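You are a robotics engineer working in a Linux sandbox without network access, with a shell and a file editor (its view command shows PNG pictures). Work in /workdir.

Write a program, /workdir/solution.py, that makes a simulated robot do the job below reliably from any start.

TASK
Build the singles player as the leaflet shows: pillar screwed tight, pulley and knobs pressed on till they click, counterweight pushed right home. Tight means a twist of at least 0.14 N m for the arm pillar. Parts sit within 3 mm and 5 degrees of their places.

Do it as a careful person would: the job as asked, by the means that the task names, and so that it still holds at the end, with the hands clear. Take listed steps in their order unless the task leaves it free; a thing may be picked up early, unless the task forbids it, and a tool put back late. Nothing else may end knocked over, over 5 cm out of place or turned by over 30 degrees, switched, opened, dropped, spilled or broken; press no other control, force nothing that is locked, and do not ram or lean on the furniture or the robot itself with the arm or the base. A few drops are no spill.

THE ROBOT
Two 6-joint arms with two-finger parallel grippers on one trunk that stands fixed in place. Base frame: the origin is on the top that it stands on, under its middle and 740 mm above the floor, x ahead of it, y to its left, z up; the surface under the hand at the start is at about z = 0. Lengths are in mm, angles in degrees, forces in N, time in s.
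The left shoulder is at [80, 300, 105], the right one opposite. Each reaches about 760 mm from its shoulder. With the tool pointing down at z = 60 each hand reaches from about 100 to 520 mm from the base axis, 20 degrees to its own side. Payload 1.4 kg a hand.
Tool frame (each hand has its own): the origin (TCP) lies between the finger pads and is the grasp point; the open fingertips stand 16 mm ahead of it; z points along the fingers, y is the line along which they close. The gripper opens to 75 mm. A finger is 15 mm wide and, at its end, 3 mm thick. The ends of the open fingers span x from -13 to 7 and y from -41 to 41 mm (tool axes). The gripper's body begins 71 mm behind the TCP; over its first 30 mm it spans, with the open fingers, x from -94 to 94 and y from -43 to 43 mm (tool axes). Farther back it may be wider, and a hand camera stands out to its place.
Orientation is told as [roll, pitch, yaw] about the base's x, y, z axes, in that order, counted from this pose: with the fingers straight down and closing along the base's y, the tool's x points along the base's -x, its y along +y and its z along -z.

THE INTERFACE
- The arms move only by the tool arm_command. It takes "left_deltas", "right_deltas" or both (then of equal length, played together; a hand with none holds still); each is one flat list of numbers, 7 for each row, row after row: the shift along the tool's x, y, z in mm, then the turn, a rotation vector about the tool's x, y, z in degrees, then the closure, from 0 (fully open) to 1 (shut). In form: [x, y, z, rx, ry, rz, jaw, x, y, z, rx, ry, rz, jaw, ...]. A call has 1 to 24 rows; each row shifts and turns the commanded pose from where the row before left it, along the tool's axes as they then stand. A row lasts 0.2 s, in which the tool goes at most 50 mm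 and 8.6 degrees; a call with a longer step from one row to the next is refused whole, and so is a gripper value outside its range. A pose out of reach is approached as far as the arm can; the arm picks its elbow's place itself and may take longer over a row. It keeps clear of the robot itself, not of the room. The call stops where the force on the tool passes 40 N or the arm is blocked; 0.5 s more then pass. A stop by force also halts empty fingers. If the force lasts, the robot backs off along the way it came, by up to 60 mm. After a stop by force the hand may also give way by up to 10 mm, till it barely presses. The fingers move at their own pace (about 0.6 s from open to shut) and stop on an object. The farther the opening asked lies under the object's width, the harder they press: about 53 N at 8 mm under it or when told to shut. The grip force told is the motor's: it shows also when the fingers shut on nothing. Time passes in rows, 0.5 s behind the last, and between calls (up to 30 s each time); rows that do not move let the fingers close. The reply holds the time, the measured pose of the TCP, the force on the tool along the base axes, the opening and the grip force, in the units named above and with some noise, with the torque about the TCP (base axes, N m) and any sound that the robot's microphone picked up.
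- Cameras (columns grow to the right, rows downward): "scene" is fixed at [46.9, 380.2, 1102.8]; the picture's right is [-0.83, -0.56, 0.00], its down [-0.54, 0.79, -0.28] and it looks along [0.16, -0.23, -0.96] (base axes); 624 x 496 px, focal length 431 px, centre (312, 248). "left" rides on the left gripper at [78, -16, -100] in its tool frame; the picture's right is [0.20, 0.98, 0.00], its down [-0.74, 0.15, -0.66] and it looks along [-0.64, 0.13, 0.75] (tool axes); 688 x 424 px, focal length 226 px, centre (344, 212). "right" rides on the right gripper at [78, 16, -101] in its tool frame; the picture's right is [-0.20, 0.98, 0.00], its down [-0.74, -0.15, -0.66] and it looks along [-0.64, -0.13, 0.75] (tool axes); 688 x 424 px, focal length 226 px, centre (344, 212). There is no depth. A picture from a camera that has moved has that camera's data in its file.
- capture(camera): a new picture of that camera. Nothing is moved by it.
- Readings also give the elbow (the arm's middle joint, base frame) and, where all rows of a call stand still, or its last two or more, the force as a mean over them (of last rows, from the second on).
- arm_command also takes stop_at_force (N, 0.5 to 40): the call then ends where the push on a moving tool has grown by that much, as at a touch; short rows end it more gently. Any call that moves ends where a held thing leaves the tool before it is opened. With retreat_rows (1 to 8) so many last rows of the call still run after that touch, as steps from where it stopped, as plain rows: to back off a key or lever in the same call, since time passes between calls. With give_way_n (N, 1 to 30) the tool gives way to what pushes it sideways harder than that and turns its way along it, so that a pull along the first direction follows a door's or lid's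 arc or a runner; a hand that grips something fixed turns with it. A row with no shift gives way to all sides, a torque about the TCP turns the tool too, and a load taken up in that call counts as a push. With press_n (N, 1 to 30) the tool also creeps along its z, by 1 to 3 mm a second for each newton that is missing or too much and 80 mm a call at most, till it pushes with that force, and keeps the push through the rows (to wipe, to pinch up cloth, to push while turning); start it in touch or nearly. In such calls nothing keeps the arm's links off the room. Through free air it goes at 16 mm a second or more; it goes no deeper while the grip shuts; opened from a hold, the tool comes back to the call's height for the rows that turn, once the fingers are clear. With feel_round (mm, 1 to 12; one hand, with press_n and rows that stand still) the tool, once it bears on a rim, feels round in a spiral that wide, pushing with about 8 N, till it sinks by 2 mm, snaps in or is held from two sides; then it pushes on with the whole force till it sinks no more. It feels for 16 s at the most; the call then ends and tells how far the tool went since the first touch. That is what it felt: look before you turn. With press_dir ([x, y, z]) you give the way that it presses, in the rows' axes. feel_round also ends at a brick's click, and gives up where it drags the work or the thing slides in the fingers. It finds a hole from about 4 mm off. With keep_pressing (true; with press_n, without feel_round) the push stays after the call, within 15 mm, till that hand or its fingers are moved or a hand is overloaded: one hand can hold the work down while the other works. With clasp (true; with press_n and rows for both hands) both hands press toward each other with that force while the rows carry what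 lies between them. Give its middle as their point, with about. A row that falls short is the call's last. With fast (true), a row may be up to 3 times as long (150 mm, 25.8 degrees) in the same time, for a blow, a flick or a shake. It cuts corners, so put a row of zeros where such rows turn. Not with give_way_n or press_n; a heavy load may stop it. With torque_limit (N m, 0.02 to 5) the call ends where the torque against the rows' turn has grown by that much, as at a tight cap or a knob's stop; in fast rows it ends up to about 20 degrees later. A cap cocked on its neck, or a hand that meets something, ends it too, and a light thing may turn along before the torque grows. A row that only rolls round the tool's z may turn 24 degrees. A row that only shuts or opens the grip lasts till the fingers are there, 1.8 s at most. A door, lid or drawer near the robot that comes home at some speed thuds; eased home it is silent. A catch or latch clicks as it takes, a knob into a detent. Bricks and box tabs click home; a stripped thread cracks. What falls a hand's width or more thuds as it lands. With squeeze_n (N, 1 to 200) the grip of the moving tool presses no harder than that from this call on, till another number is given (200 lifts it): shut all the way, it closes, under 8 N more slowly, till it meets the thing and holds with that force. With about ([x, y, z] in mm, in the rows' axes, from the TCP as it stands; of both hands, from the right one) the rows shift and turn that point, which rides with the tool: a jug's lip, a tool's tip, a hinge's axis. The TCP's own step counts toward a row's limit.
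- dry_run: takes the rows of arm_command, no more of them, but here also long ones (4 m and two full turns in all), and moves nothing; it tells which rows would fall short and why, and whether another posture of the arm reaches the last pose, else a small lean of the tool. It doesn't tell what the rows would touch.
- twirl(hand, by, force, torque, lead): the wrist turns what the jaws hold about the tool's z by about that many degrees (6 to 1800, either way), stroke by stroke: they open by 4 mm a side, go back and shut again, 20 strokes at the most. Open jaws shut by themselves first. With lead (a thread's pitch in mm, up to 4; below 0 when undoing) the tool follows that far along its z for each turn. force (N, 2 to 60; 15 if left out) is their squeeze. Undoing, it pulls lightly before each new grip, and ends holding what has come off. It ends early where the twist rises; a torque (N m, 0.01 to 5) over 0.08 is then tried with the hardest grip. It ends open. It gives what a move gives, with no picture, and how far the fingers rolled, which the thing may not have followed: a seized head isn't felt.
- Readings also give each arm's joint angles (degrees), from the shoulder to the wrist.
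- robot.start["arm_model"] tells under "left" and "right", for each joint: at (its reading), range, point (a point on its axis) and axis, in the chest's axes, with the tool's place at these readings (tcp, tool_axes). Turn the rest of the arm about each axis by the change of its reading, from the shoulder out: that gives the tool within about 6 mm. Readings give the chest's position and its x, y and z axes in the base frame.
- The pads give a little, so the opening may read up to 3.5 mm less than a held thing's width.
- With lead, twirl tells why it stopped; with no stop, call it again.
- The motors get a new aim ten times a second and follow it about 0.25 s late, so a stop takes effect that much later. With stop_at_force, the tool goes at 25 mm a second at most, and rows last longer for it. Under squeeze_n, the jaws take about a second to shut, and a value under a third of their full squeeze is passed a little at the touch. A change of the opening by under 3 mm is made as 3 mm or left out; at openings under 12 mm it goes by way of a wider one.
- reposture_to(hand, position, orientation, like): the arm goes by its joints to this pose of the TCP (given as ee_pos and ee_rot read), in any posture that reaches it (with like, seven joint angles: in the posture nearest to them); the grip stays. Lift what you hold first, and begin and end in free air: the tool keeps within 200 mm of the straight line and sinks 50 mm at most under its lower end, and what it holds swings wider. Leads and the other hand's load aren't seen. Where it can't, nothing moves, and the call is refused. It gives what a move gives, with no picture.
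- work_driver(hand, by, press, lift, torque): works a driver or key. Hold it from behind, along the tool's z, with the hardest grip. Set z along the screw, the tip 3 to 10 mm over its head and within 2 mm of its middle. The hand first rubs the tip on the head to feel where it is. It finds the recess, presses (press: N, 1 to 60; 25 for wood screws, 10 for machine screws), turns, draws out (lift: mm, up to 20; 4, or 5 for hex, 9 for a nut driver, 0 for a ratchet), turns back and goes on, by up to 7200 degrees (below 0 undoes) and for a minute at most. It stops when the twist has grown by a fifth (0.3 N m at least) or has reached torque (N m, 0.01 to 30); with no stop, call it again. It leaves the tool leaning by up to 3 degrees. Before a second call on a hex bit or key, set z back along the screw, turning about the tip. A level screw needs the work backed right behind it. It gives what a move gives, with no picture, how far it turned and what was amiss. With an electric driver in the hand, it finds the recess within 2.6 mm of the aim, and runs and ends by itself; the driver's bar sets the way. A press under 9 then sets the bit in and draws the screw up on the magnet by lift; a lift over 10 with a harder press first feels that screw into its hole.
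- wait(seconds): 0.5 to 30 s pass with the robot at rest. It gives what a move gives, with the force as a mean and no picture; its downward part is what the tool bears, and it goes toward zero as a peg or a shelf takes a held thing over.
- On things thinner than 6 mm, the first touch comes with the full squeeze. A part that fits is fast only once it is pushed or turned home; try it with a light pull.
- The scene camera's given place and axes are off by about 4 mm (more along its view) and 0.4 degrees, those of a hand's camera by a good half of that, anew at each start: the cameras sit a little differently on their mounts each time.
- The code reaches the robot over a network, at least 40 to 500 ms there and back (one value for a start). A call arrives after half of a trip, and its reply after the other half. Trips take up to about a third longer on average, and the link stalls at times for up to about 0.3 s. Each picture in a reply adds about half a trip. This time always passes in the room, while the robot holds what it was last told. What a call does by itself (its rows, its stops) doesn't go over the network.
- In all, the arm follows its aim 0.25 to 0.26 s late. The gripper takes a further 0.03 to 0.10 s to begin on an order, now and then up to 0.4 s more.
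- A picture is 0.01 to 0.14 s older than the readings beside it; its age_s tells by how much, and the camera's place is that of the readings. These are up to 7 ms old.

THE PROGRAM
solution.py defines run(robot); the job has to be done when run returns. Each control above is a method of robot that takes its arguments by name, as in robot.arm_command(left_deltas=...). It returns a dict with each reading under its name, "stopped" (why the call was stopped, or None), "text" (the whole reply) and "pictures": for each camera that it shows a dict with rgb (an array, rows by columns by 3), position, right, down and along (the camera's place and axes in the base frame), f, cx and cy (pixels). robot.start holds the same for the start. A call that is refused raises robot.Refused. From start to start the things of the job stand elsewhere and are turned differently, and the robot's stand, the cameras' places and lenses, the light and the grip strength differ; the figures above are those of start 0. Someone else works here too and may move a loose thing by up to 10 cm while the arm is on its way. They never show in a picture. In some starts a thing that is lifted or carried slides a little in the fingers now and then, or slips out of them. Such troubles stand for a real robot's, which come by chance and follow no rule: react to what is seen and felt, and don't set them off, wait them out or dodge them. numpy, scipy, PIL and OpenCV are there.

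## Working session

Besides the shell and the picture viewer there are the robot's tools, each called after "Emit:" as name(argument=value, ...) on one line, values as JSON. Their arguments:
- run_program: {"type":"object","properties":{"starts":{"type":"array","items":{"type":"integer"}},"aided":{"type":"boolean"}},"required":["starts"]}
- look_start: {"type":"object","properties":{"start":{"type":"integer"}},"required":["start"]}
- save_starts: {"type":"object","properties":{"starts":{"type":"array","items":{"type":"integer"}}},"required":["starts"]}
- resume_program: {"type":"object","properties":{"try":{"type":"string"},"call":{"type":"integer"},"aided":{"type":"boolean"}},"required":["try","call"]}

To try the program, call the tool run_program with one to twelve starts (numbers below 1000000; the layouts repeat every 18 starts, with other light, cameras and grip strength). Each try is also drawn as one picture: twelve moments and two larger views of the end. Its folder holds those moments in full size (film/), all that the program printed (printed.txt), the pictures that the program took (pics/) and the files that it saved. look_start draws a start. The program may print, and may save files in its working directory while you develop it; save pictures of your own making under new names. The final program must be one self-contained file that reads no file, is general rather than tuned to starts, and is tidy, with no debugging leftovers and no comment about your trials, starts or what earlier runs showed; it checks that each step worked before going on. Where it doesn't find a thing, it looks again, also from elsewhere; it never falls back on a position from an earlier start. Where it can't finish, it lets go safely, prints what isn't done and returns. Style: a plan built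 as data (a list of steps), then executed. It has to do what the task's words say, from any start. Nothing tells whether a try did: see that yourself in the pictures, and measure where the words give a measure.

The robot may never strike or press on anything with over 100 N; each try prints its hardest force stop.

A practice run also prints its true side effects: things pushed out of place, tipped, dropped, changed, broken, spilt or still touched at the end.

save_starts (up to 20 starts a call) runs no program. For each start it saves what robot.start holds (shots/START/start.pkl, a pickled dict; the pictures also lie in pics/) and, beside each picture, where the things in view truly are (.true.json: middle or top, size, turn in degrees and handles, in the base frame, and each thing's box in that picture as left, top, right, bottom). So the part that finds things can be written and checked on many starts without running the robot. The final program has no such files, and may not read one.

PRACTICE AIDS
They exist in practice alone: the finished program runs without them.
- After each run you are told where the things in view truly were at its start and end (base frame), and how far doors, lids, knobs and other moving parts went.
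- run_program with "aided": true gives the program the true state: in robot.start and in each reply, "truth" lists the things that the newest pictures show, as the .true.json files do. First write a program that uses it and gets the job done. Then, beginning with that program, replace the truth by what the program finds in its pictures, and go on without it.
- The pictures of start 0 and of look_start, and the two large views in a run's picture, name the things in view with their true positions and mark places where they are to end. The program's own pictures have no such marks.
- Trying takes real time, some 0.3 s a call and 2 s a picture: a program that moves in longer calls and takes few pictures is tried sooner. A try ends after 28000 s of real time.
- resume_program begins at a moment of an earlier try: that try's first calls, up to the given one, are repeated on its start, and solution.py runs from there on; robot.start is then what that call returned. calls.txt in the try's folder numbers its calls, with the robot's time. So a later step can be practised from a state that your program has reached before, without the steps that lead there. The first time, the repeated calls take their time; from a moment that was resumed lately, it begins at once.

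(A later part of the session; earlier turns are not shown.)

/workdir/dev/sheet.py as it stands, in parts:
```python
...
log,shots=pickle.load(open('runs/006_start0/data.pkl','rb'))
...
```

View /workdir/dev/v.png

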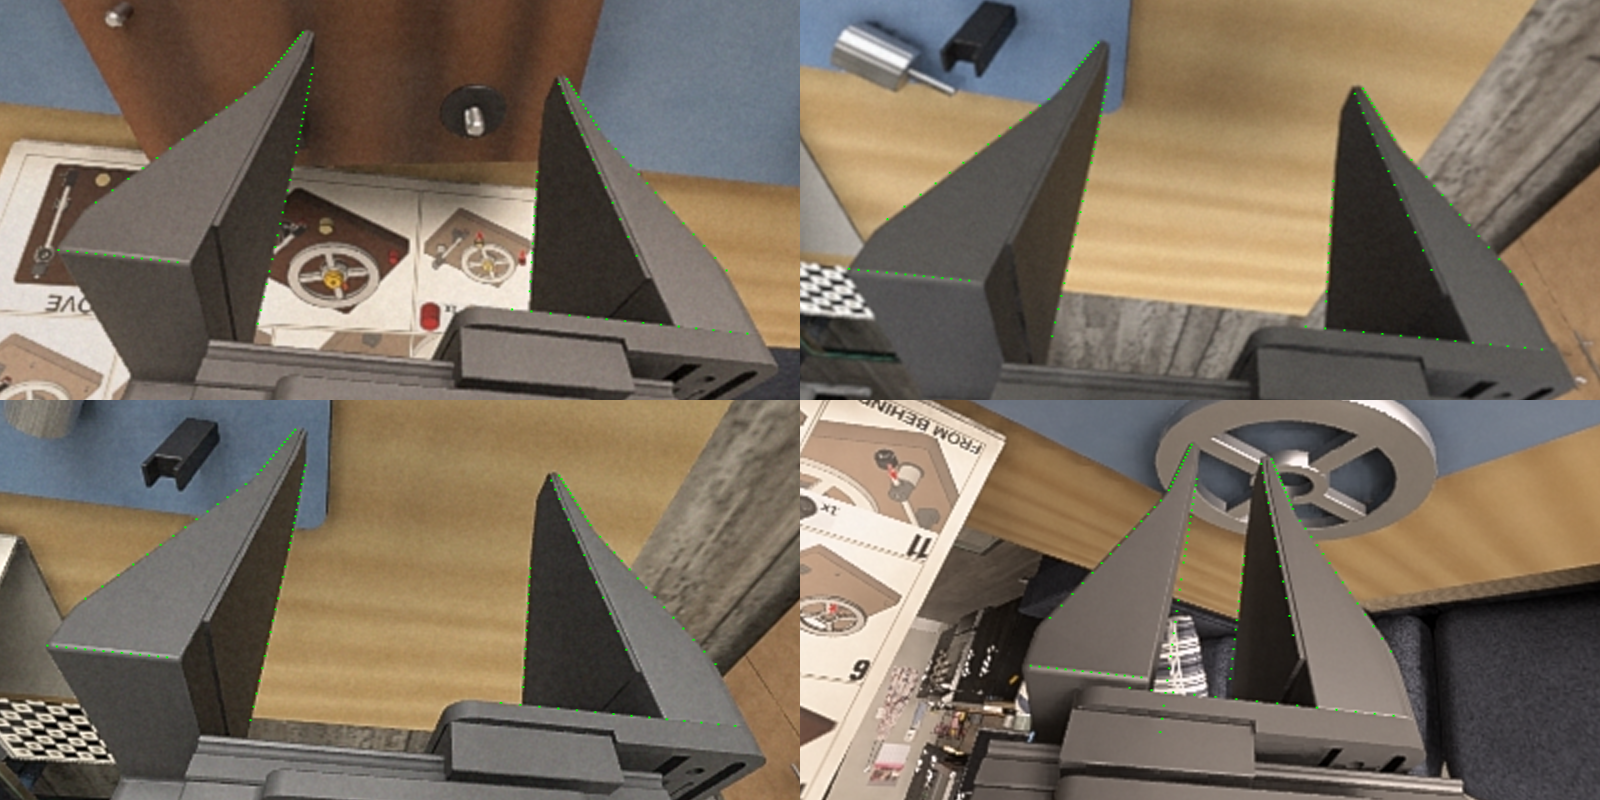

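```bash
cd /workdir; ls; ls dev runs; cat dev/lib1.py
```

```text
dev
pics
runs
shots
solution.py
start0
dev:
ba.py
kin.py
lib0.py
lib1.py
rect.py
scenes0.png
scenes1.png
scenes2.png
sheet.py
survey.py
t1.py
t10.py
t2.py
t3.py
t4.py
t5.py
t6.py
t7.py
t8.py
t9.py
v.png
v2.png
vis1.py
x5.pkl
x6.pkl
x7.pkl
x8.pkl

runs:
002_start1
003_start0
004_start0
005_start0
006_start0
007_start16
import numpy as np, json, pickle
from scipy.spatial.transform import Rotation as Rot
R0=np.diag([-1.,1,-1])
def rpy2R(r): return Rot.from_euler('xyz',r,degrees=True).as_matrix()@R0
def R2rpy(R): return Rot.from_matrix(R@R0.T).as_euler('xyz',degrees=True)
def Rx(a): c,s=np.cos(np.radians(a)),np.sin(np.radians(a)); return np.array([[1,0,0],[0,c,-s],[0,s,c]])
def Ry(a): c,s=np.cos(np.radians(a)),np.sin(np.radians(a)); return np.array([[c,0,s],[0,1,0],[-s,0,c]])
def Rz(a): c,s=np.cos(np.radians(a)),np.sin(np.radians(a)); return np.array([[c,-s,0],[s,c,0],[0,0,1]])
SG={'left':1,'right':-1}
LO=np.array([-148,-88,2,-88,2,-118.]);HI=np.array([173,118,175,88,178,118.])
def fk(h,q):
    s=SG[h];p=np.array([60,300.*s,105]);R=Rz(-s*q[0]);p=p+R@[20,0,0]
    R=R@Ry(q[1]);p=p+R@[0,0,264];R=R@Ry(q[2]-90);p=p+R@[245,0,60]
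    R=R@Ry(q[3]-90);p=p+R@[0,0,-74];R=R@Rx(s*(q[4]-90))@Rz(s*q[5])
    return p+R@[-44,0,-166.3],R@R0
def ik(h,p,Rt):
    s=SG[h];R=Rt@R0;w=p-R@[-44,0,-166.3]-[60,300*s,105]
    az=np.degrees(np.arctan2(w[1],w[0]));M=Rz(-az)@R
    a=np.degrees(np.arctan2(M[0,2],M[2,2]));b=np.degrees(-np.arcsin(M[1,2]));c=np.degrees(np.arctan2(M[1,0],M[1,1]))
    x=np.hypot(w[0],w[1])-20+74*np.sin(np.radians(a));z=w[2]+74*np.cos(np.radians(a))
    L=np.hypot(245,60);d=np.hypot(x,z);k=(d*d-264**2-L*L)/(2*264*L)
    if abs(k)>1: return None
    e=np.arccos(k);q2=np.degrees(np.arctan2(x,z)-np.arctan2(L*np.sin(e),264+L*np.cos(e)))
    q3=np.degrees(e)+np.degrees(np.arctan2(60,245))
    return np.array([-s*az,q2,q3,a-q2-q3+180,90+s*b,s*c])
def rows_between(p0,Ra,p1,Rb,jaw,step=45,ang=8):
    rv=Rot.from_matrix(Ra.T@Rb).as_rotvec(degrees=True)
    n=int(max(1,np.ceil(np.linalg.norm(p1-p0)/step),np.ceil(np.linalg.norm(rv)/ang)))
    rows=[];R=Ra.copy()
    for i in range(n):
        rows.append(list(R.T@((p1-p0)/n))+list(rv/n)+[jaw])
        R=R@Rot.from_rotvec(rv/n,degrees=True).as_matrix()
    return rows
class Bot:
    def __init__(s,robot):
        s.r=robot;s.last=robot.start;s.jaw={'left':0,'right':0};s.log=[];s.c={h:s.pose(h) for h in SG};s.shots=[]
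    def pose(s,h): return np.array(s.last[h+'_ee_pos'],float),rpy2R(s.last[h+'_ee_rot'])
    def q(s,h): return ik(h,*s.pose(h))
    def cmd(s,h,rows,**k):
        s.last=s.r.arm_command(**{h+'_deltas':[float(v) for r in rows for v in r]},**k)
        p,R=s.c[h]
        for r in rows:
            p=p+R@r[:3];R=R@Rot.from_rotvec(r[3:6],degrees=True).as_matrix()
        s.c[h]=(p,R)
        if s.last['stopped'] or 'out of reach' in s.last['text']:
            print('!!',s.last['stopped'],[l for l in s.last['text'].split('\n') if 'reach' in l]);s.c[h]=s.pose(h)
        s.log.append((h,rows,k,s.c[h],{k:v for k,v in s.last.items() if k!='pictures'}))
        return s.last
    def rep(s,h,p,rpy):
        s.last=s.r.reposture_to(hand=h,position=[float(v) for v in p],orientation=[float(v) for v in rpy]);s.c[h]=(np.array(p,float),rpy2R(rpy))
    def go(s,h,p,rpy,jaw=None,step=45,**k):
        if jaw is not None: s.jaw[h]=jaw
        p0,Ra=s.c[h]
        Rb=rpy if np.ndim(rpy)==2 else rpy2R(rpy)
        rows=rows_between(p0,Ra,np.array(p,float),Rb,s.jaw[h],step)
        for i in range(0,len(rows),24): s.cmd(h,rows[i:i+24],**k)
    def show(s,h,tag=''):
        l=s.last;qc=ik(h,*s.c[h])
        print(tag,l['t'],np.round(s.pose(h)[0]-s.c[h][0],1),'dq',np.round(s.q(h)-qc,2),'q',np.round(s.q(h),2),l[h+'_force'],l[h+'_torque'])
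    def snap(s,c,tag=''):
        r=s.r.capture(camera=c);s.shots.append((c,tag,r['pictures'][c],{k:v for k,v in s.last.items() if k!='pictures'},r.get('truth')));return r
    def save(s):
        pickle.dump((s.log,s.shots),open('data.pkl','wb'))
def ok(h,p,R):
    q=ik(h,np.array(p,float),R)
    return q is not None and (q>LO+1).all() and (q<HI-1).all()
def jq(b,h,q1):
    q0=ik(h,*b.c[h])
    n=int(max(1,np.abs(q1-q0).max()/5));rows=[];a=b.c[h]
    for i in range(1,n+1):
        c=fk(h,q0+(q1-q0)*i/n);rows+=rows_between(*a,*c,b.jaw[h]);a=c
    for i in range(0,len(rows),24): b.cmd(h,rows[i:i+24])
def jgo(b,h,p,R): jq(b,h,ik(h,np.array(p,float),R))
```

```bash
cd /workdir; cat dev/vis1.py; cat dev/ba.py; cat dev/t7.py
```

```text
import numpy as np,cv2
from scipy.spatial.transform import Rotation as Rot
from scipy.spatial import ConvexHull
def pose(p=(0,0,0),R=None):
    T=np.eye(4);T[:3,3]=p
    if R is not None:T[:3,:3]=R
    return T
def inv(T): return pose(-T[:3,:3].T@T[:3,3],T[:3,:3].T)
def app(T,P): return np.asarray(P)@T[:3,:3].T+T[:3,3]
def turn(v): return cv2.Rodrigues(np.radians(np.asarray(v,float)))[0]
def rotvec(R): return Rot.from_matrix(R).as_rotvec(degrees=True)
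def unit(v): return v/np.linalg.norm(v,axis=-1,keepdims=True)
class Solid:
    def hull(s,V):
        e=ConvexHull(V).equations;s.planes=e[np.unique(np.round(e,4),axis=0,return_index=True)[1]];s.V=V
        s.mid=(V.min(0)+V.max(0))/2;s.rad=np.linalg.norm(V-s.mid,axis=1).max()
    def hides(s,eye,P,grow=0.):
        D=P-eye;L=np.linalg.norm(D,axis=1);U=D/L[:,None];m=s.mid-eye
        near=np.flatnonzero(m@m-(U@m)**2<(s.rad+grow)**2);out=np.zeros(len(P),bool)
        if len(near):
            den=U[near]@s.planes[:,:3].T;num=-(s.planes[:,:3]@eye+s.planes[:,3]-grow+.05)
            t=num/np.where(abs(den)<1e-9,1e-9,den)
            a=np.where(den<0,t,0).max(1);b=np.where(den>=0,t,1e9).min(1)
            out[near]=(a<b)&(a<L[near]-.3)
        return out
def line(a,b,step):
    n=max(2,int(np.linalg.norm(b-a)/step));t=(np.arange(n)[:,None]+.5)/n
    return a+t*(b-a),np.tile(unit(b-a),(n,1))
class Lathe(Solid):
    def __init__(s,profile,at=None,marks=(),step=1.5):
        s.profile=np.array(profile,float);s.at=np.eye(4) if at is None else at;s.step=step;s.marks=marks
        a=np.arange(20)*np.pi/10
        s.hull(app(s.at,np.array([[r*np.cos(t),r*np.sin(t),z] for r,z in profile for t in a])))
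        P,T=[],[]
        for r,z in list(profile)+list(marks):
            n=max(12,int(2*np.pi*r/step));a=np.arange(n)*2*np.pi/n
            P.append(np.c_[r*np.cos(a),r*np.sin(a),z+0*a]);T.append(np.c_[-np.sin(a),np.cos(a),0*a])
        s.P,s.T=np.vstack(P),np.vstack(T)
    def edges(s,eye):
        e=app(inv(s.at),eye);P,T=[s.P],[s.T];d=np.hypot(e[0],e[1]);az=np.arctan2(e[1],e[0])
        for (r0,z0),(r1,z1) in zip(s.profile,s.profile[1:]):
            c=(r0+(r1-r0)*(e[2]-z0)/(z1-z0))/d
            if abs(c)<1 and z1-z0>2.5:
                for a in (az+np.arccos(c),az-np.arccos(c)):
                    p,t=line(np.array([r0*np.cos(a),r0*np.sin(a),z0]),np.array([r1*np.cos(a),r1*np.sin(a),z1]),s.step);P.append(p);T.append(t)
        return app(s.at,np.vstack(P)),np.vstack(T)@s.at[:3,:3].T
class Box(Solid):
    def __init__(s,lo,hi,rnd=0.,at=None,step=1.5,marks=()):
        at=np.eye(4) if at is None else at;s.at=at;s.step=step;s.rnd=rnd;s.lo,s.hi=np.array(lo,float),np.array(hi,float)
        s.C=np.array([[hi[0]-rnd,hi[1]-rnd],[lo[0]+rnd,hi[1]-rnd],[lo[0]+rnd,lo[1]+rnd],[hi[0]-rnd,lo[1]+rnd]])
        ring=[s.C[i]+rnd*np.array([np.cos(a),np.sin(a)]) for i in range(4) for a in (i+np.linspace(0,1,4 if rnd else 1))*np.pi/2]
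        s.hull(app(at,np.array([[*p,z] for p in ring for z in(lo[2],hi[2])])))
        L=[line(np.r_[a,z],np.r_[b,z],step) for a,b in zip(ring,ring[1:]+ring[:1]) for z in(lo[2],hi[2])]
        if not rnd: L+=[line(np.r_[a,lo[2]],np.r_[a,hi[2]],step) for a in ring]
        L+=[line(np.array(a,float),np.array(b,float),step) for a,b in marks]
        s.P,s.T=np.vstack([l[0] for l in L]),np.vstack([l[1] for l in L])
    def edges(s,eye):
        P,T=[s.P],[s.T]
        if s.rnd:
            e=app(inv(s.at),eye)
            for i,c in enumerate(s.C):
                d=e[:2]-c
                for sg in(1,-1):
                    a=np.arctan2(d[1],d[0])+sg*np.arccos(min(1,s.rnd/np.linalg.norm(d)))
                    if (a-i*np.pi/2)%(2*np.pi)<np.pi/2:
                        q=c+s.rnd*np.array([np.cos(a),np.sin(a)]);p,t=line(np.r_[q,s.lo[2]],np.r_[q,s.hi[2]],s.step);P.append(p);T.append(t)
        return app(s.at,np.vstack(P)),np.vstack(T)@s.at[:3,:3].T
class View:
    def __init__(s,p):
        s.rgb=p['rgb'];s.T=pose(p['position'],Rot.from_matrix(np.c_[p['right'],p['down'],p['along']]).as_matrix());s.f=p['f'];s.c=np.array([p['cx'],p['cy']])-.5
        s.lab=cv2.cvtColor(s.rgb.astype('f4')/255,cv2.COLOR_RGB2Lab)
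    def px(s,Pc): return s.c+s.f*Pc[...,:2]/np.maximum(Pc[...,2:],1e-3)
    def sample(s,uv,im=None):
        uv=uv.astype('f4');sh=uv.shape[:-1];uv=uv.reshape(sh[0],-1,2)
        return cv2.remap(s.lab if im is None else im,uv[...,0],uv[...,1],cv2.INTER_CUBIC,borderMode=cv2.BORDER_REPLICATE).reshape(*sh,-1)
def visible_edges(v,solids,M,others=()):
    """M: model->camera"""
    eye=inv(M)[:3,3];E=[s.edges(eye) for s in solids];P=np.vstack([e[0] for e in E]);T=np.vstack([e[1] for e in E]);idx=np.concatenate([np.full(len(e[0]),i) for i,e in enumerate(E)])
    Pc=app(M,P);uv=v.px(Pc);H,W=v.rgb.shape[:2]
    k=(Pc[:,2]>20)&(uv[:,0]>3)&(uv[:,0]<W-4)&(uv[:,1]>3)&(uv[:,1]<H-4)
    P,T,idx=P[k],T[k],idx[k];k=np.ones(len(P),bool)
    for s in solids: k&=~s.hides(eye,P)
    for so,Mo,g in others:
        Q=app(inv(Mo)@M,P)
        for s in so:k&=~s.hides(inv(Mo)[:3,3],Q,g)
    return P[k],T[k],idx[k]
def normals(v,M,P,T):
    uv=v.px(app(M,P));t=unit(v.px(app(M,P+.1*T))-uv+1e-9);return uv,t,np.c_[-t[:,1],t[:,0]]
def profiles(v,uv,t,n,reach):
    s=np.arange(-reach-1,reach+1.01,.5)
    c=v.sample(uv[:,None,None]+s[None,:,None,None]*n[:,None,None]+np.array([-1,0,1])[None,None,:,None]*t[:,None,None]).mean(2)
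    g=np.linalg.norm((c[:,2:]-c[:,:-2])*[1,1.5,1.5],axis=2)
    return s[1:-1],g
def peaks(s,g):
    a,b,c=g[:,:-2],g[:,1:-1],g[:,2:];pk=(b>=a)&(b>c)&(b>1.5)
    return s[1:-1]+.25*(a-c)/np.minimum(a-2*b+c,-1e-6)*pk,np.where(pk,b,0)
def jac(v,M,P,n,origin):
    Pc=app(M,P);z=Pc[:,2:]
    g=np.c_[n*v.f/z,-(n*Pc[:,:2]).sum(1,keepdims=True)*v.f/z**2]@M[:3,:3]
    return np.c_[g,np.radians(np.cross(P-origin,g))]
def fit(v,solids,M,sig,others=(),origin=(0,0,0),sched=(8,5,3,2,1.2,.8,.6,.6)):
    origin=np.array(origin,float);x=np.zeros(6);W=np.diag(1/np.array(sig,float)**2)
    for sg in sched:
        P,T,idx=visible_edges(v,solids,M,others)
        if len(P)<5:return M,None
        uv,t,n=normals(v,M,P,T);off,st=peaks(*profiles(v,uv,t,n,np.ceil(2.5*sg)));J=jac(v,M,P,n,origin);d=np.zeros(6)
        st=st**2/(st**2+36)*np.sqrt(st)
        for it in range(4):
            w=st*np.exp(-.5*((off-(J@d)[:,None])/sg)**2);tot=w.sum(1);r=(w*off).sum(1)/(tot+1e-9);w=tot/(tot+.5)/(4*sg*sg)
            A=J.T@(J*w[:,None])+W;d=np.linalg.solve(A,J.T@(w*r)-W@x)
        x+=d;R=turn(d[3:]);M=M@pose(origin+d[:3]-R@origin,R)
    return M,dict(P=P,n=n,r=r-J@d,w=tot/(tot+.5),idx=idx,A=A,uv=uv,x=x)
def draw(v,items,k=2,box=None):
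    im=cv2.resize(v.rgb[...,::-1],None,fx=k,fy=k,interpolation=cv2.INTER_CUBIC)
    for solids,M,others in items:
        P,T,i=visible_edges(v,solids,M,others)
        for u in (v.px(app(M,P))+.5)*k-.5: cv2.circle(im,tuple(np.round(u*16).astype(int)),8,(0,255,0),-1,cv2.LINE_AA,4)
    return im if box is None else im[box[1]*k:box[3]*k,box[0]*k:box[2]*k]
class Hull(Solid):
    def __init__(s,V): s.hull(np.array(V,float))
FING=np.array([(8,0,15.5),(-3,0,15.5),(-17,0,0),(-45,0,-36),(-60,0,-65),(9,0,-65),(8,3,15.5),(-3,3,15.5),(8,8,-3),(9,25,-55),(9,25,-68),(-60,25,-65)])
def gripper(w): return [Hull((FING+[0,w/2,0])*[1,s,1]) for s in(1,-1)]+[Box((-94,-60,-200),(11,60,-63))]
def fitm(obs,solids,X,sig,origin=(0,0,0),sched=(8,5,3,2,1.2,.8,.6,.6)):
    """obs: (view,G world->cam,others)"""
    origin=np.array(origin,float);x=np.zeros(6);W=np.diag(1/np.array(sig,float)**2)
    for sg in sched:
        L=[]
        for k,(v,G,others) in enumerate(obs):
            M=G@X;P,T,idx=visible_edges(v,solids,M,others)
            if len(P)<3: continue
            uv,t,n=normals(v,M,P,T);off,st=peaks(*profiles(v,uv,t,n,np.ceil(2.5*sg)));L.append((off,st,jac(v,M,P,n,origin),P,n,idx,idx*0+k,uv))
        if not L:return X,None
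        off,st,J,P,n,idx,vi,uv=[np.concatenate(a) for a in zip(*L)];d=np.zeros(6)
        st=st**2/(st**2+36)*np.sqrt(st)
        for it in range(4):
            w=st*np.exp(-.5*((off-(J@d)[:,None])/sg)**2);tot=w.sum(1);r=(w*off).sum(1)/(tot+1e-9);w=tot/(tot+.5)/(4*sg*sg)
            A=J.T@(J*w[:,None])+W;d=np.linalg.solve(A,J.T@(w*r)-W@x)
        x+=d;R=turn(d[3:]);X=X@pose(origin+d[:3]-R@origin,R)
    return X,dict(P=P,n=n,r=r-J@d,w=tot/(tot+.5),idx=idx,A=A,uv=uv,x=x,vi=vi,J=J)
import sys;sys.path.insert(0,'dev')
from vis1 import *;from lib1 import *
np.set_printoptions(suppress=True,precision=2,linewidth=200)
def all_edges(solids,eye):
    E=[s.edges(eye) for s in solids];return [e[0] for e in E],[e[1] for e in E]
def vis_mask(v,solids,M,P,others):
    eye=inv(M)[:3,3];Pc=app(M,P);uv=v.px(Pc);H,W=v.rgb.shape[:2]
    k=(Pc[:,2]>20)&(uv[:,0]>3)&(uv[:,0]<W-4)&(uv[:,1]>3)&(uv[:,1]<H-4)
    for s in solids: k&=~s.hides(eye,P)
    for so,Mo,g in others:
        Q=app(inv(Mo)@M,P)
        for s in so:k&=~s.hides(inv(Mo)[:3,3],Q,g)
    return k
def bundle(build,g0,gsig,obs,vsig,sched,extra=None):
    """obs: list of [view,M,others]; geometry dict g0"""
    names=[k for k in g0 if gsig.get(k,2)>0];g=dict(g0);n=len(names);X=np.zeros((len(obs),6))
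    for sg in sched:
        base=build(g);pert=[build({**g,k:g[k]+1e-3}) for k in names]
        H=np.zeros((n+6*len(obs),)*2);B=np.zeros(len(H));sc=[]
        for j,(v,M,oth) in enumerate(obs):
            eye=inv(M)[:3,3];Ps,Ts=all_edges(base,eye);P,T=np.vstack(Ps),np.vstack(Ts);k=vis_mask(v,base,M,P,oth)
            if k.sum()<3: sc.append(0);continue
            D=[]
            for pm in pert:
                Pp,_=all_edges(pm,eye);D.append(np.vstack([(a-b)*1e3 if a.shape==b.shape else b*0 for a,b in zip(Pp,Ps)])[k])
            P,T=P[k],T[k];uv,t,nn=normals(v,M,P,T);off,st=peaks(*profiles(v,uv,t,nn,np.ceil(2.5*sg)));J=jac(v,M,P,nn,eye)
            st=st**2/(st**2+36)*np.sqrt(st);w=st*np.exp(-.5*(off/sg)**2);tot=w.sum(1);r=(w*off).sum(1)/(tot+1e-9);w=tot/(tot+.5);sc.append(w.mean());w=w/(4*sg*sg)
            Jf=np.c_[np.array([(J[:,:3]*d).sum(1) for d in D]).T,J];ix=np.r_[:n,n+6*j:n+6*j+6]
            H[np.ix_(ix,ix)]+=Jf.T@(Jf*w[:,None]);B[ix]+=Jf.T@(w*r)
        W=1/np.r_[[gsig.get(k,2) for k in names],np.tile(vsig,len(obs))]**2;cur=np.r_[[g[k]-g0[k] for k in names],X.ravel()]
        d=np.linalg.solve(H+np.diag(W),B-W*cur)
        for k,dd in zip(names,d): g[k]+=dd
        for j,o in enumerate(obs):
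            dd=d[n+6*j:n+6*j+6];X[j]+=dd;eye=inv(o[1])[:3,3];R=turn(dd[3:]);o[1]=o[1]@pose(eye+dd[:3]-R@eye,R)
    sd=np.sqrt(np.diag(np.linalg.inv(H+np.diag(W))))
    print({k:(round(float(g[k]),2),round(float(s),2)) for k,s in zip(names,sd)});print(np.array(sc))
    return g
from ba import *
log,shots=pickle.load(open('runs/006_start0/data.pkl','rb'))
CM=pickle.load(open('dev/x6.pkl','rb'))
ids=list(range(35,60));V={i:View(shots[i][2]) for i in ids};g=gripper(75)
Tt={i:pose(shots[i][3]['left_ee_pos'],rpy2R(shots[i][3]['left_ee_rot'])) for i in ids}
oth={i:[(g,inv(V[i].T)@Tt[i],3)] for i in ids}
Tp=pose((340,160,45),Rz(-90))
G=dict(th=28,rnd=8,hy=107.6,sp_x=-37.5,sp_y=5,sp_r=3.5,sp_h=49,id_x=-68.5,id_y=35.5,id_r=3,id_h=20,mo_x=-88,mo_y=55,mo_r=2.5,mo_h=14,st_x=101,st_y=58.5,st_r=4,st_h=14,vo_x=46,vo_y=-84,vo_r=3,vo_h=12,se_x=-112.5,se_y=-86.5,se_r=3,se_h=12,c=1.4,d_r=16,d_h=2,m_r=7.5,m_h=2,so_x=101.5,so_y=-31.5,so_a=12,so_b=10,so_h=14,so_ia=8.5,so_ib=6.5)
def build(g):
    pin=lambda n:Lathe([(g[n+'_r'],0),(g[n+'_r'],g[n+'_h']-g['c']),(g[n+'_r']-g['c'],g[n+'_h'])],pose((g[n+'_x'],g[n+'_y'],0)),step=1)
    a,b,h=g['so_ia'],g['so_ib'],g['so_h'];c=[(a,b,h),(-a,b,h),(-a,-b,h),(a,-b,h)]
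    return [Box((-135,-g['hy'],-g['th']),(135,g['hy'],0),g['rnd'],step=3)]+[pin(n) for n in('sp','id','mo','st','vo','se')]+[Lathe([(g['d_r'],0),(g['d_r'],g['d_h'])],pose((g['st_x'],g['st_y'],0))),Lathe([(g['m_r'],0),(g['m_r'],g['m_h'])],pose((g['mo_x'],g['mo_y'],0))),Box((-g['so_a'],-g['so_b'],0),(g['so_a'],g['so_b'],h),2,pose((g['so_x'],g['so_y'],0)),marks=list(zip(c,c[1:]+c[:1])))]
if __name__=='__main__':
  obs=[[V[i],inv(CM[i])@Tp,oth[i]] for i in ids]
  pl=build(G)
  for i,o in zip(ids,obs):
    best=(0,)
    for M0 in [o[1]]+[inv(CM[j])@V[j].T@inv(V[i].T)@Tp for j in (47,48,49,38)]:
        M,r=fit(o[0],pl,M0,[6,6,6,2,2,2],o[2],origin=inv(M0)[:3,3],sched=(4,3,2,1.5,1,.7))
        if r['w'].mean()>best[0]:best=(r['w'].mean(),M)
    o[1]=best[1]
  g=bundle(build,G,{},obs,[6,6,6,2,2,2],[2,2,1.5,1.5,1,1,1,.7,.7,.7,.5,.5,.5,.5])
  for i,o in zip(ids,obs): CM[i]=Tp@inv(o[1])
  pickle.dump((g,CM),open('dev/x7.pkl','wb'))
  pl=build(g)
  ims=[draw(V[i],[(pl,inv(CM[i])@Tp,oth[i])],k=3,box=(240,10,460,210)) for i in (35,37,41,45,47,54)]
  cv2.imwrite('dev/v.png',np.vstack([np.hstack(ims[i:i+3]) for i in(0,3)]))
```

View /workdir/start0/pics/000_scene.png

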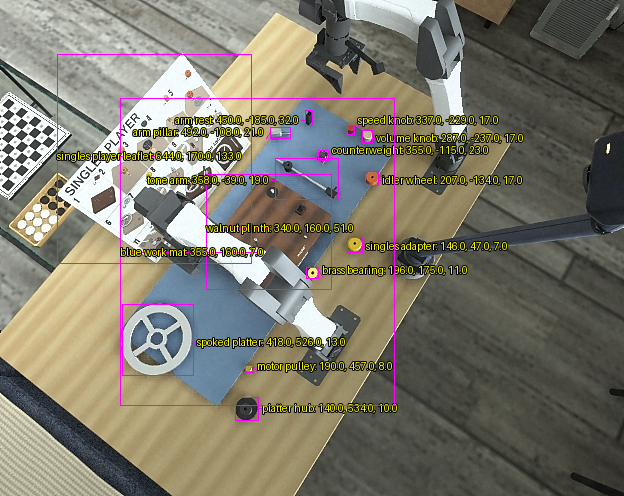

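```bash
cd /workdir; cat shots/0/pics/000_scene.true.json | head -c 6000; cat dev/sheet.py; cat dev/t10.py; ls runs/006_start0 runs/006_start0/pics | head -40
```

```text
{"time_s": 0.0, "things": [{"name": "walnut plinth", "centre": [340.0, 160.0, 51.0], "size": [270.0, 216.0, 86.0], "yaw": -90.0, "tilt": 0, "foot_top_z": [8.0, 94.0], "box": [206, 174, 331, 289]}, {"name": "brass bearing", "centre": [196.0, 175.0, 11.0], "size": [28.0, 27.0, 10.0], "yaw": 63.0, "tilt": 30, "foot_top_z": [-2.0, 25.0], "box": [306, 267, 318, 278]}, {"name": "platter hub", "centre": [140.0, 534.0, 10.0], "size": [52.0, 52.0, 20.0], "yaw": -26.0, "tilt": 0, "foot_top_z": [0.0, 20.0], "box": [235, 397, 258, 420]}, {"name": "idler wheel", "centre": [207.0, -134.0, 17.0], "size": [34.0, 32.0, 17.0], "yaw": 159.0, "tilt": 0, "foot_top_z": [8.0, 25.0], "box": [365, 171, 378, 185]}, {"name": "spoked platter", "centre": [418.0, 526.0, 13.0], "size": [172.0, 172.0, 10.0], "yaw": 24.0, "tilt": 0, "foot_top_z": [8.0, 18.0], "box": [122, 304, 193, 375]}, {"name": "singles adapter", "centre": [146.0, 47.0, 7.0], "size": [37.0, 35.0, 14.0], "yaw": -59.0, "tilt": 0, "foot_top_z": [0.0, 14.0], "box": [347, 237, 362, 252]}, {"name": "arm rest", "centre": [450.0, -185.0, 32.0], "size": [16.0, 12.0, 48.0], "yaw": -90.0, "tilt": 0, "foot_top_z": [8.0, 57.0], "box": [305, 110, 312, 125]}, {"name": "tone arm", "centre": [358.0, -39.0, 19.0], "size": [33.0, 198.0, 22.0], "yaw": -90.0, "tilt": 0, "foot_top_z": [8.0, 30.0], "box": [275, 158, 338, 199]}, {"name": "counterweight", "centre": [355.0, -115.0, 23.0], "size": [24.0, 24.0, 18.0], "yaw": -90.0, "tilt": 90, "foot_top_z": [11.0, 35.0], "box": [318, 150, 328, 160]}, {"name": "motor pulley", "centre": [190.0, 457.0, 8.0], "size": [16.0, 16.0, 16.0], "yaw": -87.0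, "tilt": 0, "foot_top_z": [0.0, 16.0], "box": [245, 365, 253, 372]}, {"name": "arm pillar", "centre": [492.0, -108.0, 21.0], "size": [26.0, 26.0, 54.0], "yaw": 32.0, "tilt": 90, "foot_top_z": [8.0, 34.0], "box": [270, 127, 290, 138]}, {"name": "speed knob", "centre": [337.0, -229.0, 17.0], "size": [20.0, 20.0, 18.0], "yaw": -25.0, "tilt": 0, "foot_top_z": [8.0, 26.0], "box": [347, 125, 354, 134]}, {"name": "volume knob", "centre": [287.0, -237.0, 17.0], "size": [28.0, 28.0, 18.0], "yaw": 62.0, "tilt": 0, "foot_top_z": [8.0, 26.0], "box": [362, 130, 372, 142]}, {"name": "blue work mat", "centre": [355.0, 160.0, 7.0], "size": [820.0, 310.0, 14.0], "yaw": -90.0, "tilt": 0, "foot_top_z": [0.0, 14.0], "box": [120, 98, 394, 405]}, {"name": "singles player leaflet", "centre": [644.0, 170.0, 133.0], "size": [420.0, 193.0, 265.0], "yaw": -90.0, "tilt": 0, "foot_top_z": [0.0, 265.0], "box": [57, 54, 251, 263]}]}import pickle,sys,cv2,numpy as np
log,shots=pickle.load(open('runs/006_start0/data.pkl','rb'))
def sheet(tags,out,k=2,box=(224,0,464,190),cols=4):
    ims=[]
    for i,(c,tag,p,rd,tr) in enumerate(shots):
        if tag in tags:
            im=cv2.resize(p['rgb'][box[1]:box[3],box[0]:box[2],::-1],None,fx=k,fy=k,interpolation=cv2.INTER_CUBIC)
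            im=np.ascontiguousarray(im[::-1,::-1]);cv2.putText(im,f'{i} {tag}',(5,15),0,.5,(255,255,255));ims.append(im)
    while len(ims)%cols: ims.append(ims[0]*0)
    cv2.imwrite(out,np.vstack([np.hstack(ims[i:i+cols]) for i in range(0,len(ims),cols)]))
if __name__=='__main__':
    print([(i,s[1]) for i,s in enumerate(shots)])
    sheet(['counterweight','arm rest','arm pillar','head','pivot'],'dev/v.png')
from ba import *
CM,Q,I,C0=pickle.load(open('dev/x8.pkl','rb'))
class Wire:
    def __init__(s,segs,n=14):
        t=(np.arange(n)[:,None]+1)/(n+1);s.P=np.vstack([a+t*(b-a) for a,b in segs]);s.T=np.vstack([np.tile(unit(b-a),(n,1)) for a,b in segs])
    def edges(s,eye):return s.P,s.T
    def hides(s,eye,P,g=0):return np.zeros(len(P),bool)
PT=dict(a0=(8,-2.6,15),a1=(8,-7,-3),a2=(8.8,-24.9,-55),a3=(8.8,-24.8,-61.5),a4=(9,-4.9,-61.6),
 b0=(8,2.6,15),b1=(8,7,-3),b2=(9,23,-53),b3=(9,25,-66),b4=(8,0,14.5),b5=(9,0,-54),b6=(-2,0,14.5),b7=(-17.4,0,-.3),b8=(-41.6,0,-35.8),b9=(9,-30,-63.5),b10=(9,22,-63.5),a6=(-2,0,13.7),a7=(-20,0,-12),a8=(-39,0,-53))
SEG=[('a0','a1'),('a1','a2'),('a3','a4'),('b0','b1'),('b1','b2'),('b4','b5'),('b7','b8'),('b9','b10'),('a6','a7'),('a7','a8')]
G={k+c:float(v) for k,p in PT.items() for c,v in zip('xyz',p)}
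def segs(g,w):
    P={k:np.array([g[k+c] for c in 'xyz'])+[0,(w/2 if k[0]=='b' else -w/2),0] for k in PT};return [(P[a],P[b]) for a,b in SEG]
def mirror(p,h):
    p=dict(p)
    if h=='right':p['rgb']=np.ascontiguousarray(p['rgb'][:,::-1])
    return View(p)
views=[]
for s in range(18):
    d=pickle.load(open(f'shots/{s}/start.pkl','rb'))
    for h in SG: views.append([(mirror(d['pictures'][h],h),75.)])
log,shots=pickle.load(open('runs/007_start16/data.pkl','rb'))
for h,k in(('left',0),('right',5)): views.append([(mirror(shots[k+j][2],h),75-j*18.75) for j in range(4)])
log,shots=pickle.load(open('runs/006_start0/data.pkl','rb'))
views.append([(mirror(shots[j][2],'right'),75.) for j in (0,5,10,15,20)]);views.append([(mirror(shots[j][2],'left'),75.) for j in (35,42,47,60,69)])
names=[k for k in G if any(k[:-1] in s for s in SEG)];n=len(names);g=dict(G);X=np.zeros((len(views),6))
org=C0[:3,3]
for sg in (4,3,3,2,2,1.5,1.5,1,1,.8,.8,.6,.6,.6):
    H=np.zeros((n+6*len(views),)*2);B=np.zeros(len(H));sc=[];cache={};segsc=[]
    for j,vs in enumerate(views):
        R=turn(X[j,3:]);M=inv(C0)@pose(org+X[j,:3]-R@org,R)
        for v,w_ in vs:
            if w_ not in cache:
                b=Wire(segs(g,w_));cache[w_]=b,[(Wire(segs({**g,k:g[k]+1e-3},w_)).P-b.P)*1e3 for k in names]
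            b,D=cache[w_];P,T=b.P,b.T;uv,t,nn=normals(v,M,P,T);off,st=peaks(*profiles(v,uv,t,nn,np.ceil(2.5*sg)));J=jac(v,M,P,nn,org)
            st=st**2/(st**2+36)*np.sqrt(st);w=st*np.exp(-.5*(off/sg)**2);tot=w.sum(1);r=(w*off).sum(1)/(tot+1e-9);w=tot/(tot+.5)
            if w_<70: w[-28:]=0
            else: segsc.append(w.reshape(-1,14).mean(1))
            sc.append(w.mean());w=w/(4*sg*sg)
            Jf=np.c_[np.array([(J[:,:3]*d).sum(1) for d in D]).T,J];ix=np.r_[:n,n+6*j:n+6*j+6];H[np.ix_(ix,ix)]+=Jf.T@(Jf*w[:,None]);B[ix]+=Jf.T@(w*r)
    W=1/np.r_[[(.5 if k[-1]=='x' else 1.5) for k in names],np.tile([1.5,1.5,1.5,.2,.2,.2],len(views))]**2;d=np.linalg.solve(H+np.diag(W),B-W*np.r_[[g[k]-G[k] for k in names],X.ravel()])
    for k,dd in zip(names,d):g[k]+=dd
    X+=d[n:].reshape(-1,6)
print({k:tuple(round(float(g[k+c]),1) for c in 'xyz') for k in PT});print(np.array(sc),np.mean(segsc,0));print(X.mean(0),X.std(0));print(X[[0,39,1,38,32,36,33,37]])
ims=[]
for j,k in((2,0),(9,0),(21,0),(36,3)):
    R=turn(X[j,3:]);v,w=views[j][k];ims.append(draw(v,[([Wire(segs(g,w))],inv(C0)@pose(org+X[j,:3]-R@org,R),())],k=2,box=(130,150,530,350)))
cv2.imwrite('dev/v.png',np.vstack([np.hstack(ims[:2]),np.hstack(ims[2:])]))
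runs/006_start0:
calls.txt
data.pkl
film
film.png
pics
printed.txt
solution.py

runs/006_start0/pics:
000_left.json
000_left.png
000_right.json
000_right.png
000_scene.json
000_scene.png
003_right.json
003_right.png
008_right.json
008_right.png
013_right.json
013_right.png
018_right.json
018_right.png
022_right.json
022_right.png
027_right.json
027_right.png
032_right.json
032_right.png
037_right.json
037_right.png
042_right.json
042_right.png
047_right.json
047_right.png
051_right.json
051_right.png
056_right.json
056_right.png
```

```bash
cd /workdir; cat > dev/s1.py <<'E'
import sys;sys.path.insert(0,'dev')
from sheet import *
print([(i,s[1]) for i,s in enumerate(shots)])
def sh(ids,out,k=3,box=(254,30,434,190),cols=4):
    ims=[]
    for i in ids:
        c,tag,p,rd,tr=shots[i]
        im=cv2.resize(p['rgb'][box[1]:box[3],box[0]:box[2],::-1],None,fx=k,fy=k,interpolation=cv2.INTER_CUBIC)
        im=np.ascontiguousarray(im[::-1,::-1]);cv2.putText(im,f'{i} {tag}',(5,15),0,.5,(255,255,255));ims.append(im)
    while len(ims)%cols: ims.append(ims[0]*0)
    cv2.imwrite(out,np.vstack([np.hstack(ims[i:i+cols]) for i in range(0,len(ims),cols)]))
sh([0,2,5,7,10,12,15,17,64,66,69,71],'dev/v.png',k=2.5)
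sh([19,20,21,22,23,24,25,26,27,28,29,30,31,32,33,34],'dev/v2.png',k=2.4,box=(244,10,444,190))
E
python3 dev/s1.py
```

```text
[(0, 'speed knob'), (1, 'speed knob'), (2, 'speed knob'), (3, 'speed knob'), (4, 'speed knob'), (5, 'volume knob'), (6, 'volume knob'), (7, 'volume knob'), (8, 'volume knob'), (9, 'volume knob'), (10, 'idler wheel'), (11, 'idler wheel'), (12, 'idler wheel'), (13, 'idler wheel'), (14, 'idler wheel'), (15, 'singles adapter'), (16, 'singles adapter'), (17, 'singles adapter'), (18, 'singles adapter'), (19, 'counterweight'), (20, 'counterweight'), (21, 'counterweight'), (22, 'counterweight'), (23, 'arm rest'), (24, 'arm rest'), (25, 'arm rest'), (26, 'arm rest'), (27, 'arm pillar'), (28, 'head'), (29, 'head'), (30, 'head'), (31, 'head'), (32, 'pivot'), (33, 'pivot'), (34, 'pivot'), (35, 'stud'), (36, 'stud'), (37, 'stud'), (38, 'socket'), (39, 'socket'), (40, 'socket'), (41, 'socket'), (42, 'vol'), (43, 'vol'), (44, 'vol'), (45, 'vol'), (46, 'vol'), (47, 'spindle'), (48, 'spindle'), (49, 'spindle'), (50, 'spindle'), (51, 'motor'), (52, 'motor'), (53, 'motor'), (54, 'motor'), (55, 'speed'), (56, 'speed'), (57, 'speed'), (58, 'speed'), (59, 'speed'), (60, 'spoked platter'), (61, 'spoked platter'), (62, 'spoked platter'), (63, 'spoked platter'), (64, 'motor pulley'), (65, 'motor pulley'), (66, 'motor pulley'), (67, 'motor pulley'), (68, 'motor pulley'), (69, 'platter hub'), (70, 'platter hub'), (71, 'platter hub'), (72, 'platter hub'), (73, 'platter hub')]
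```

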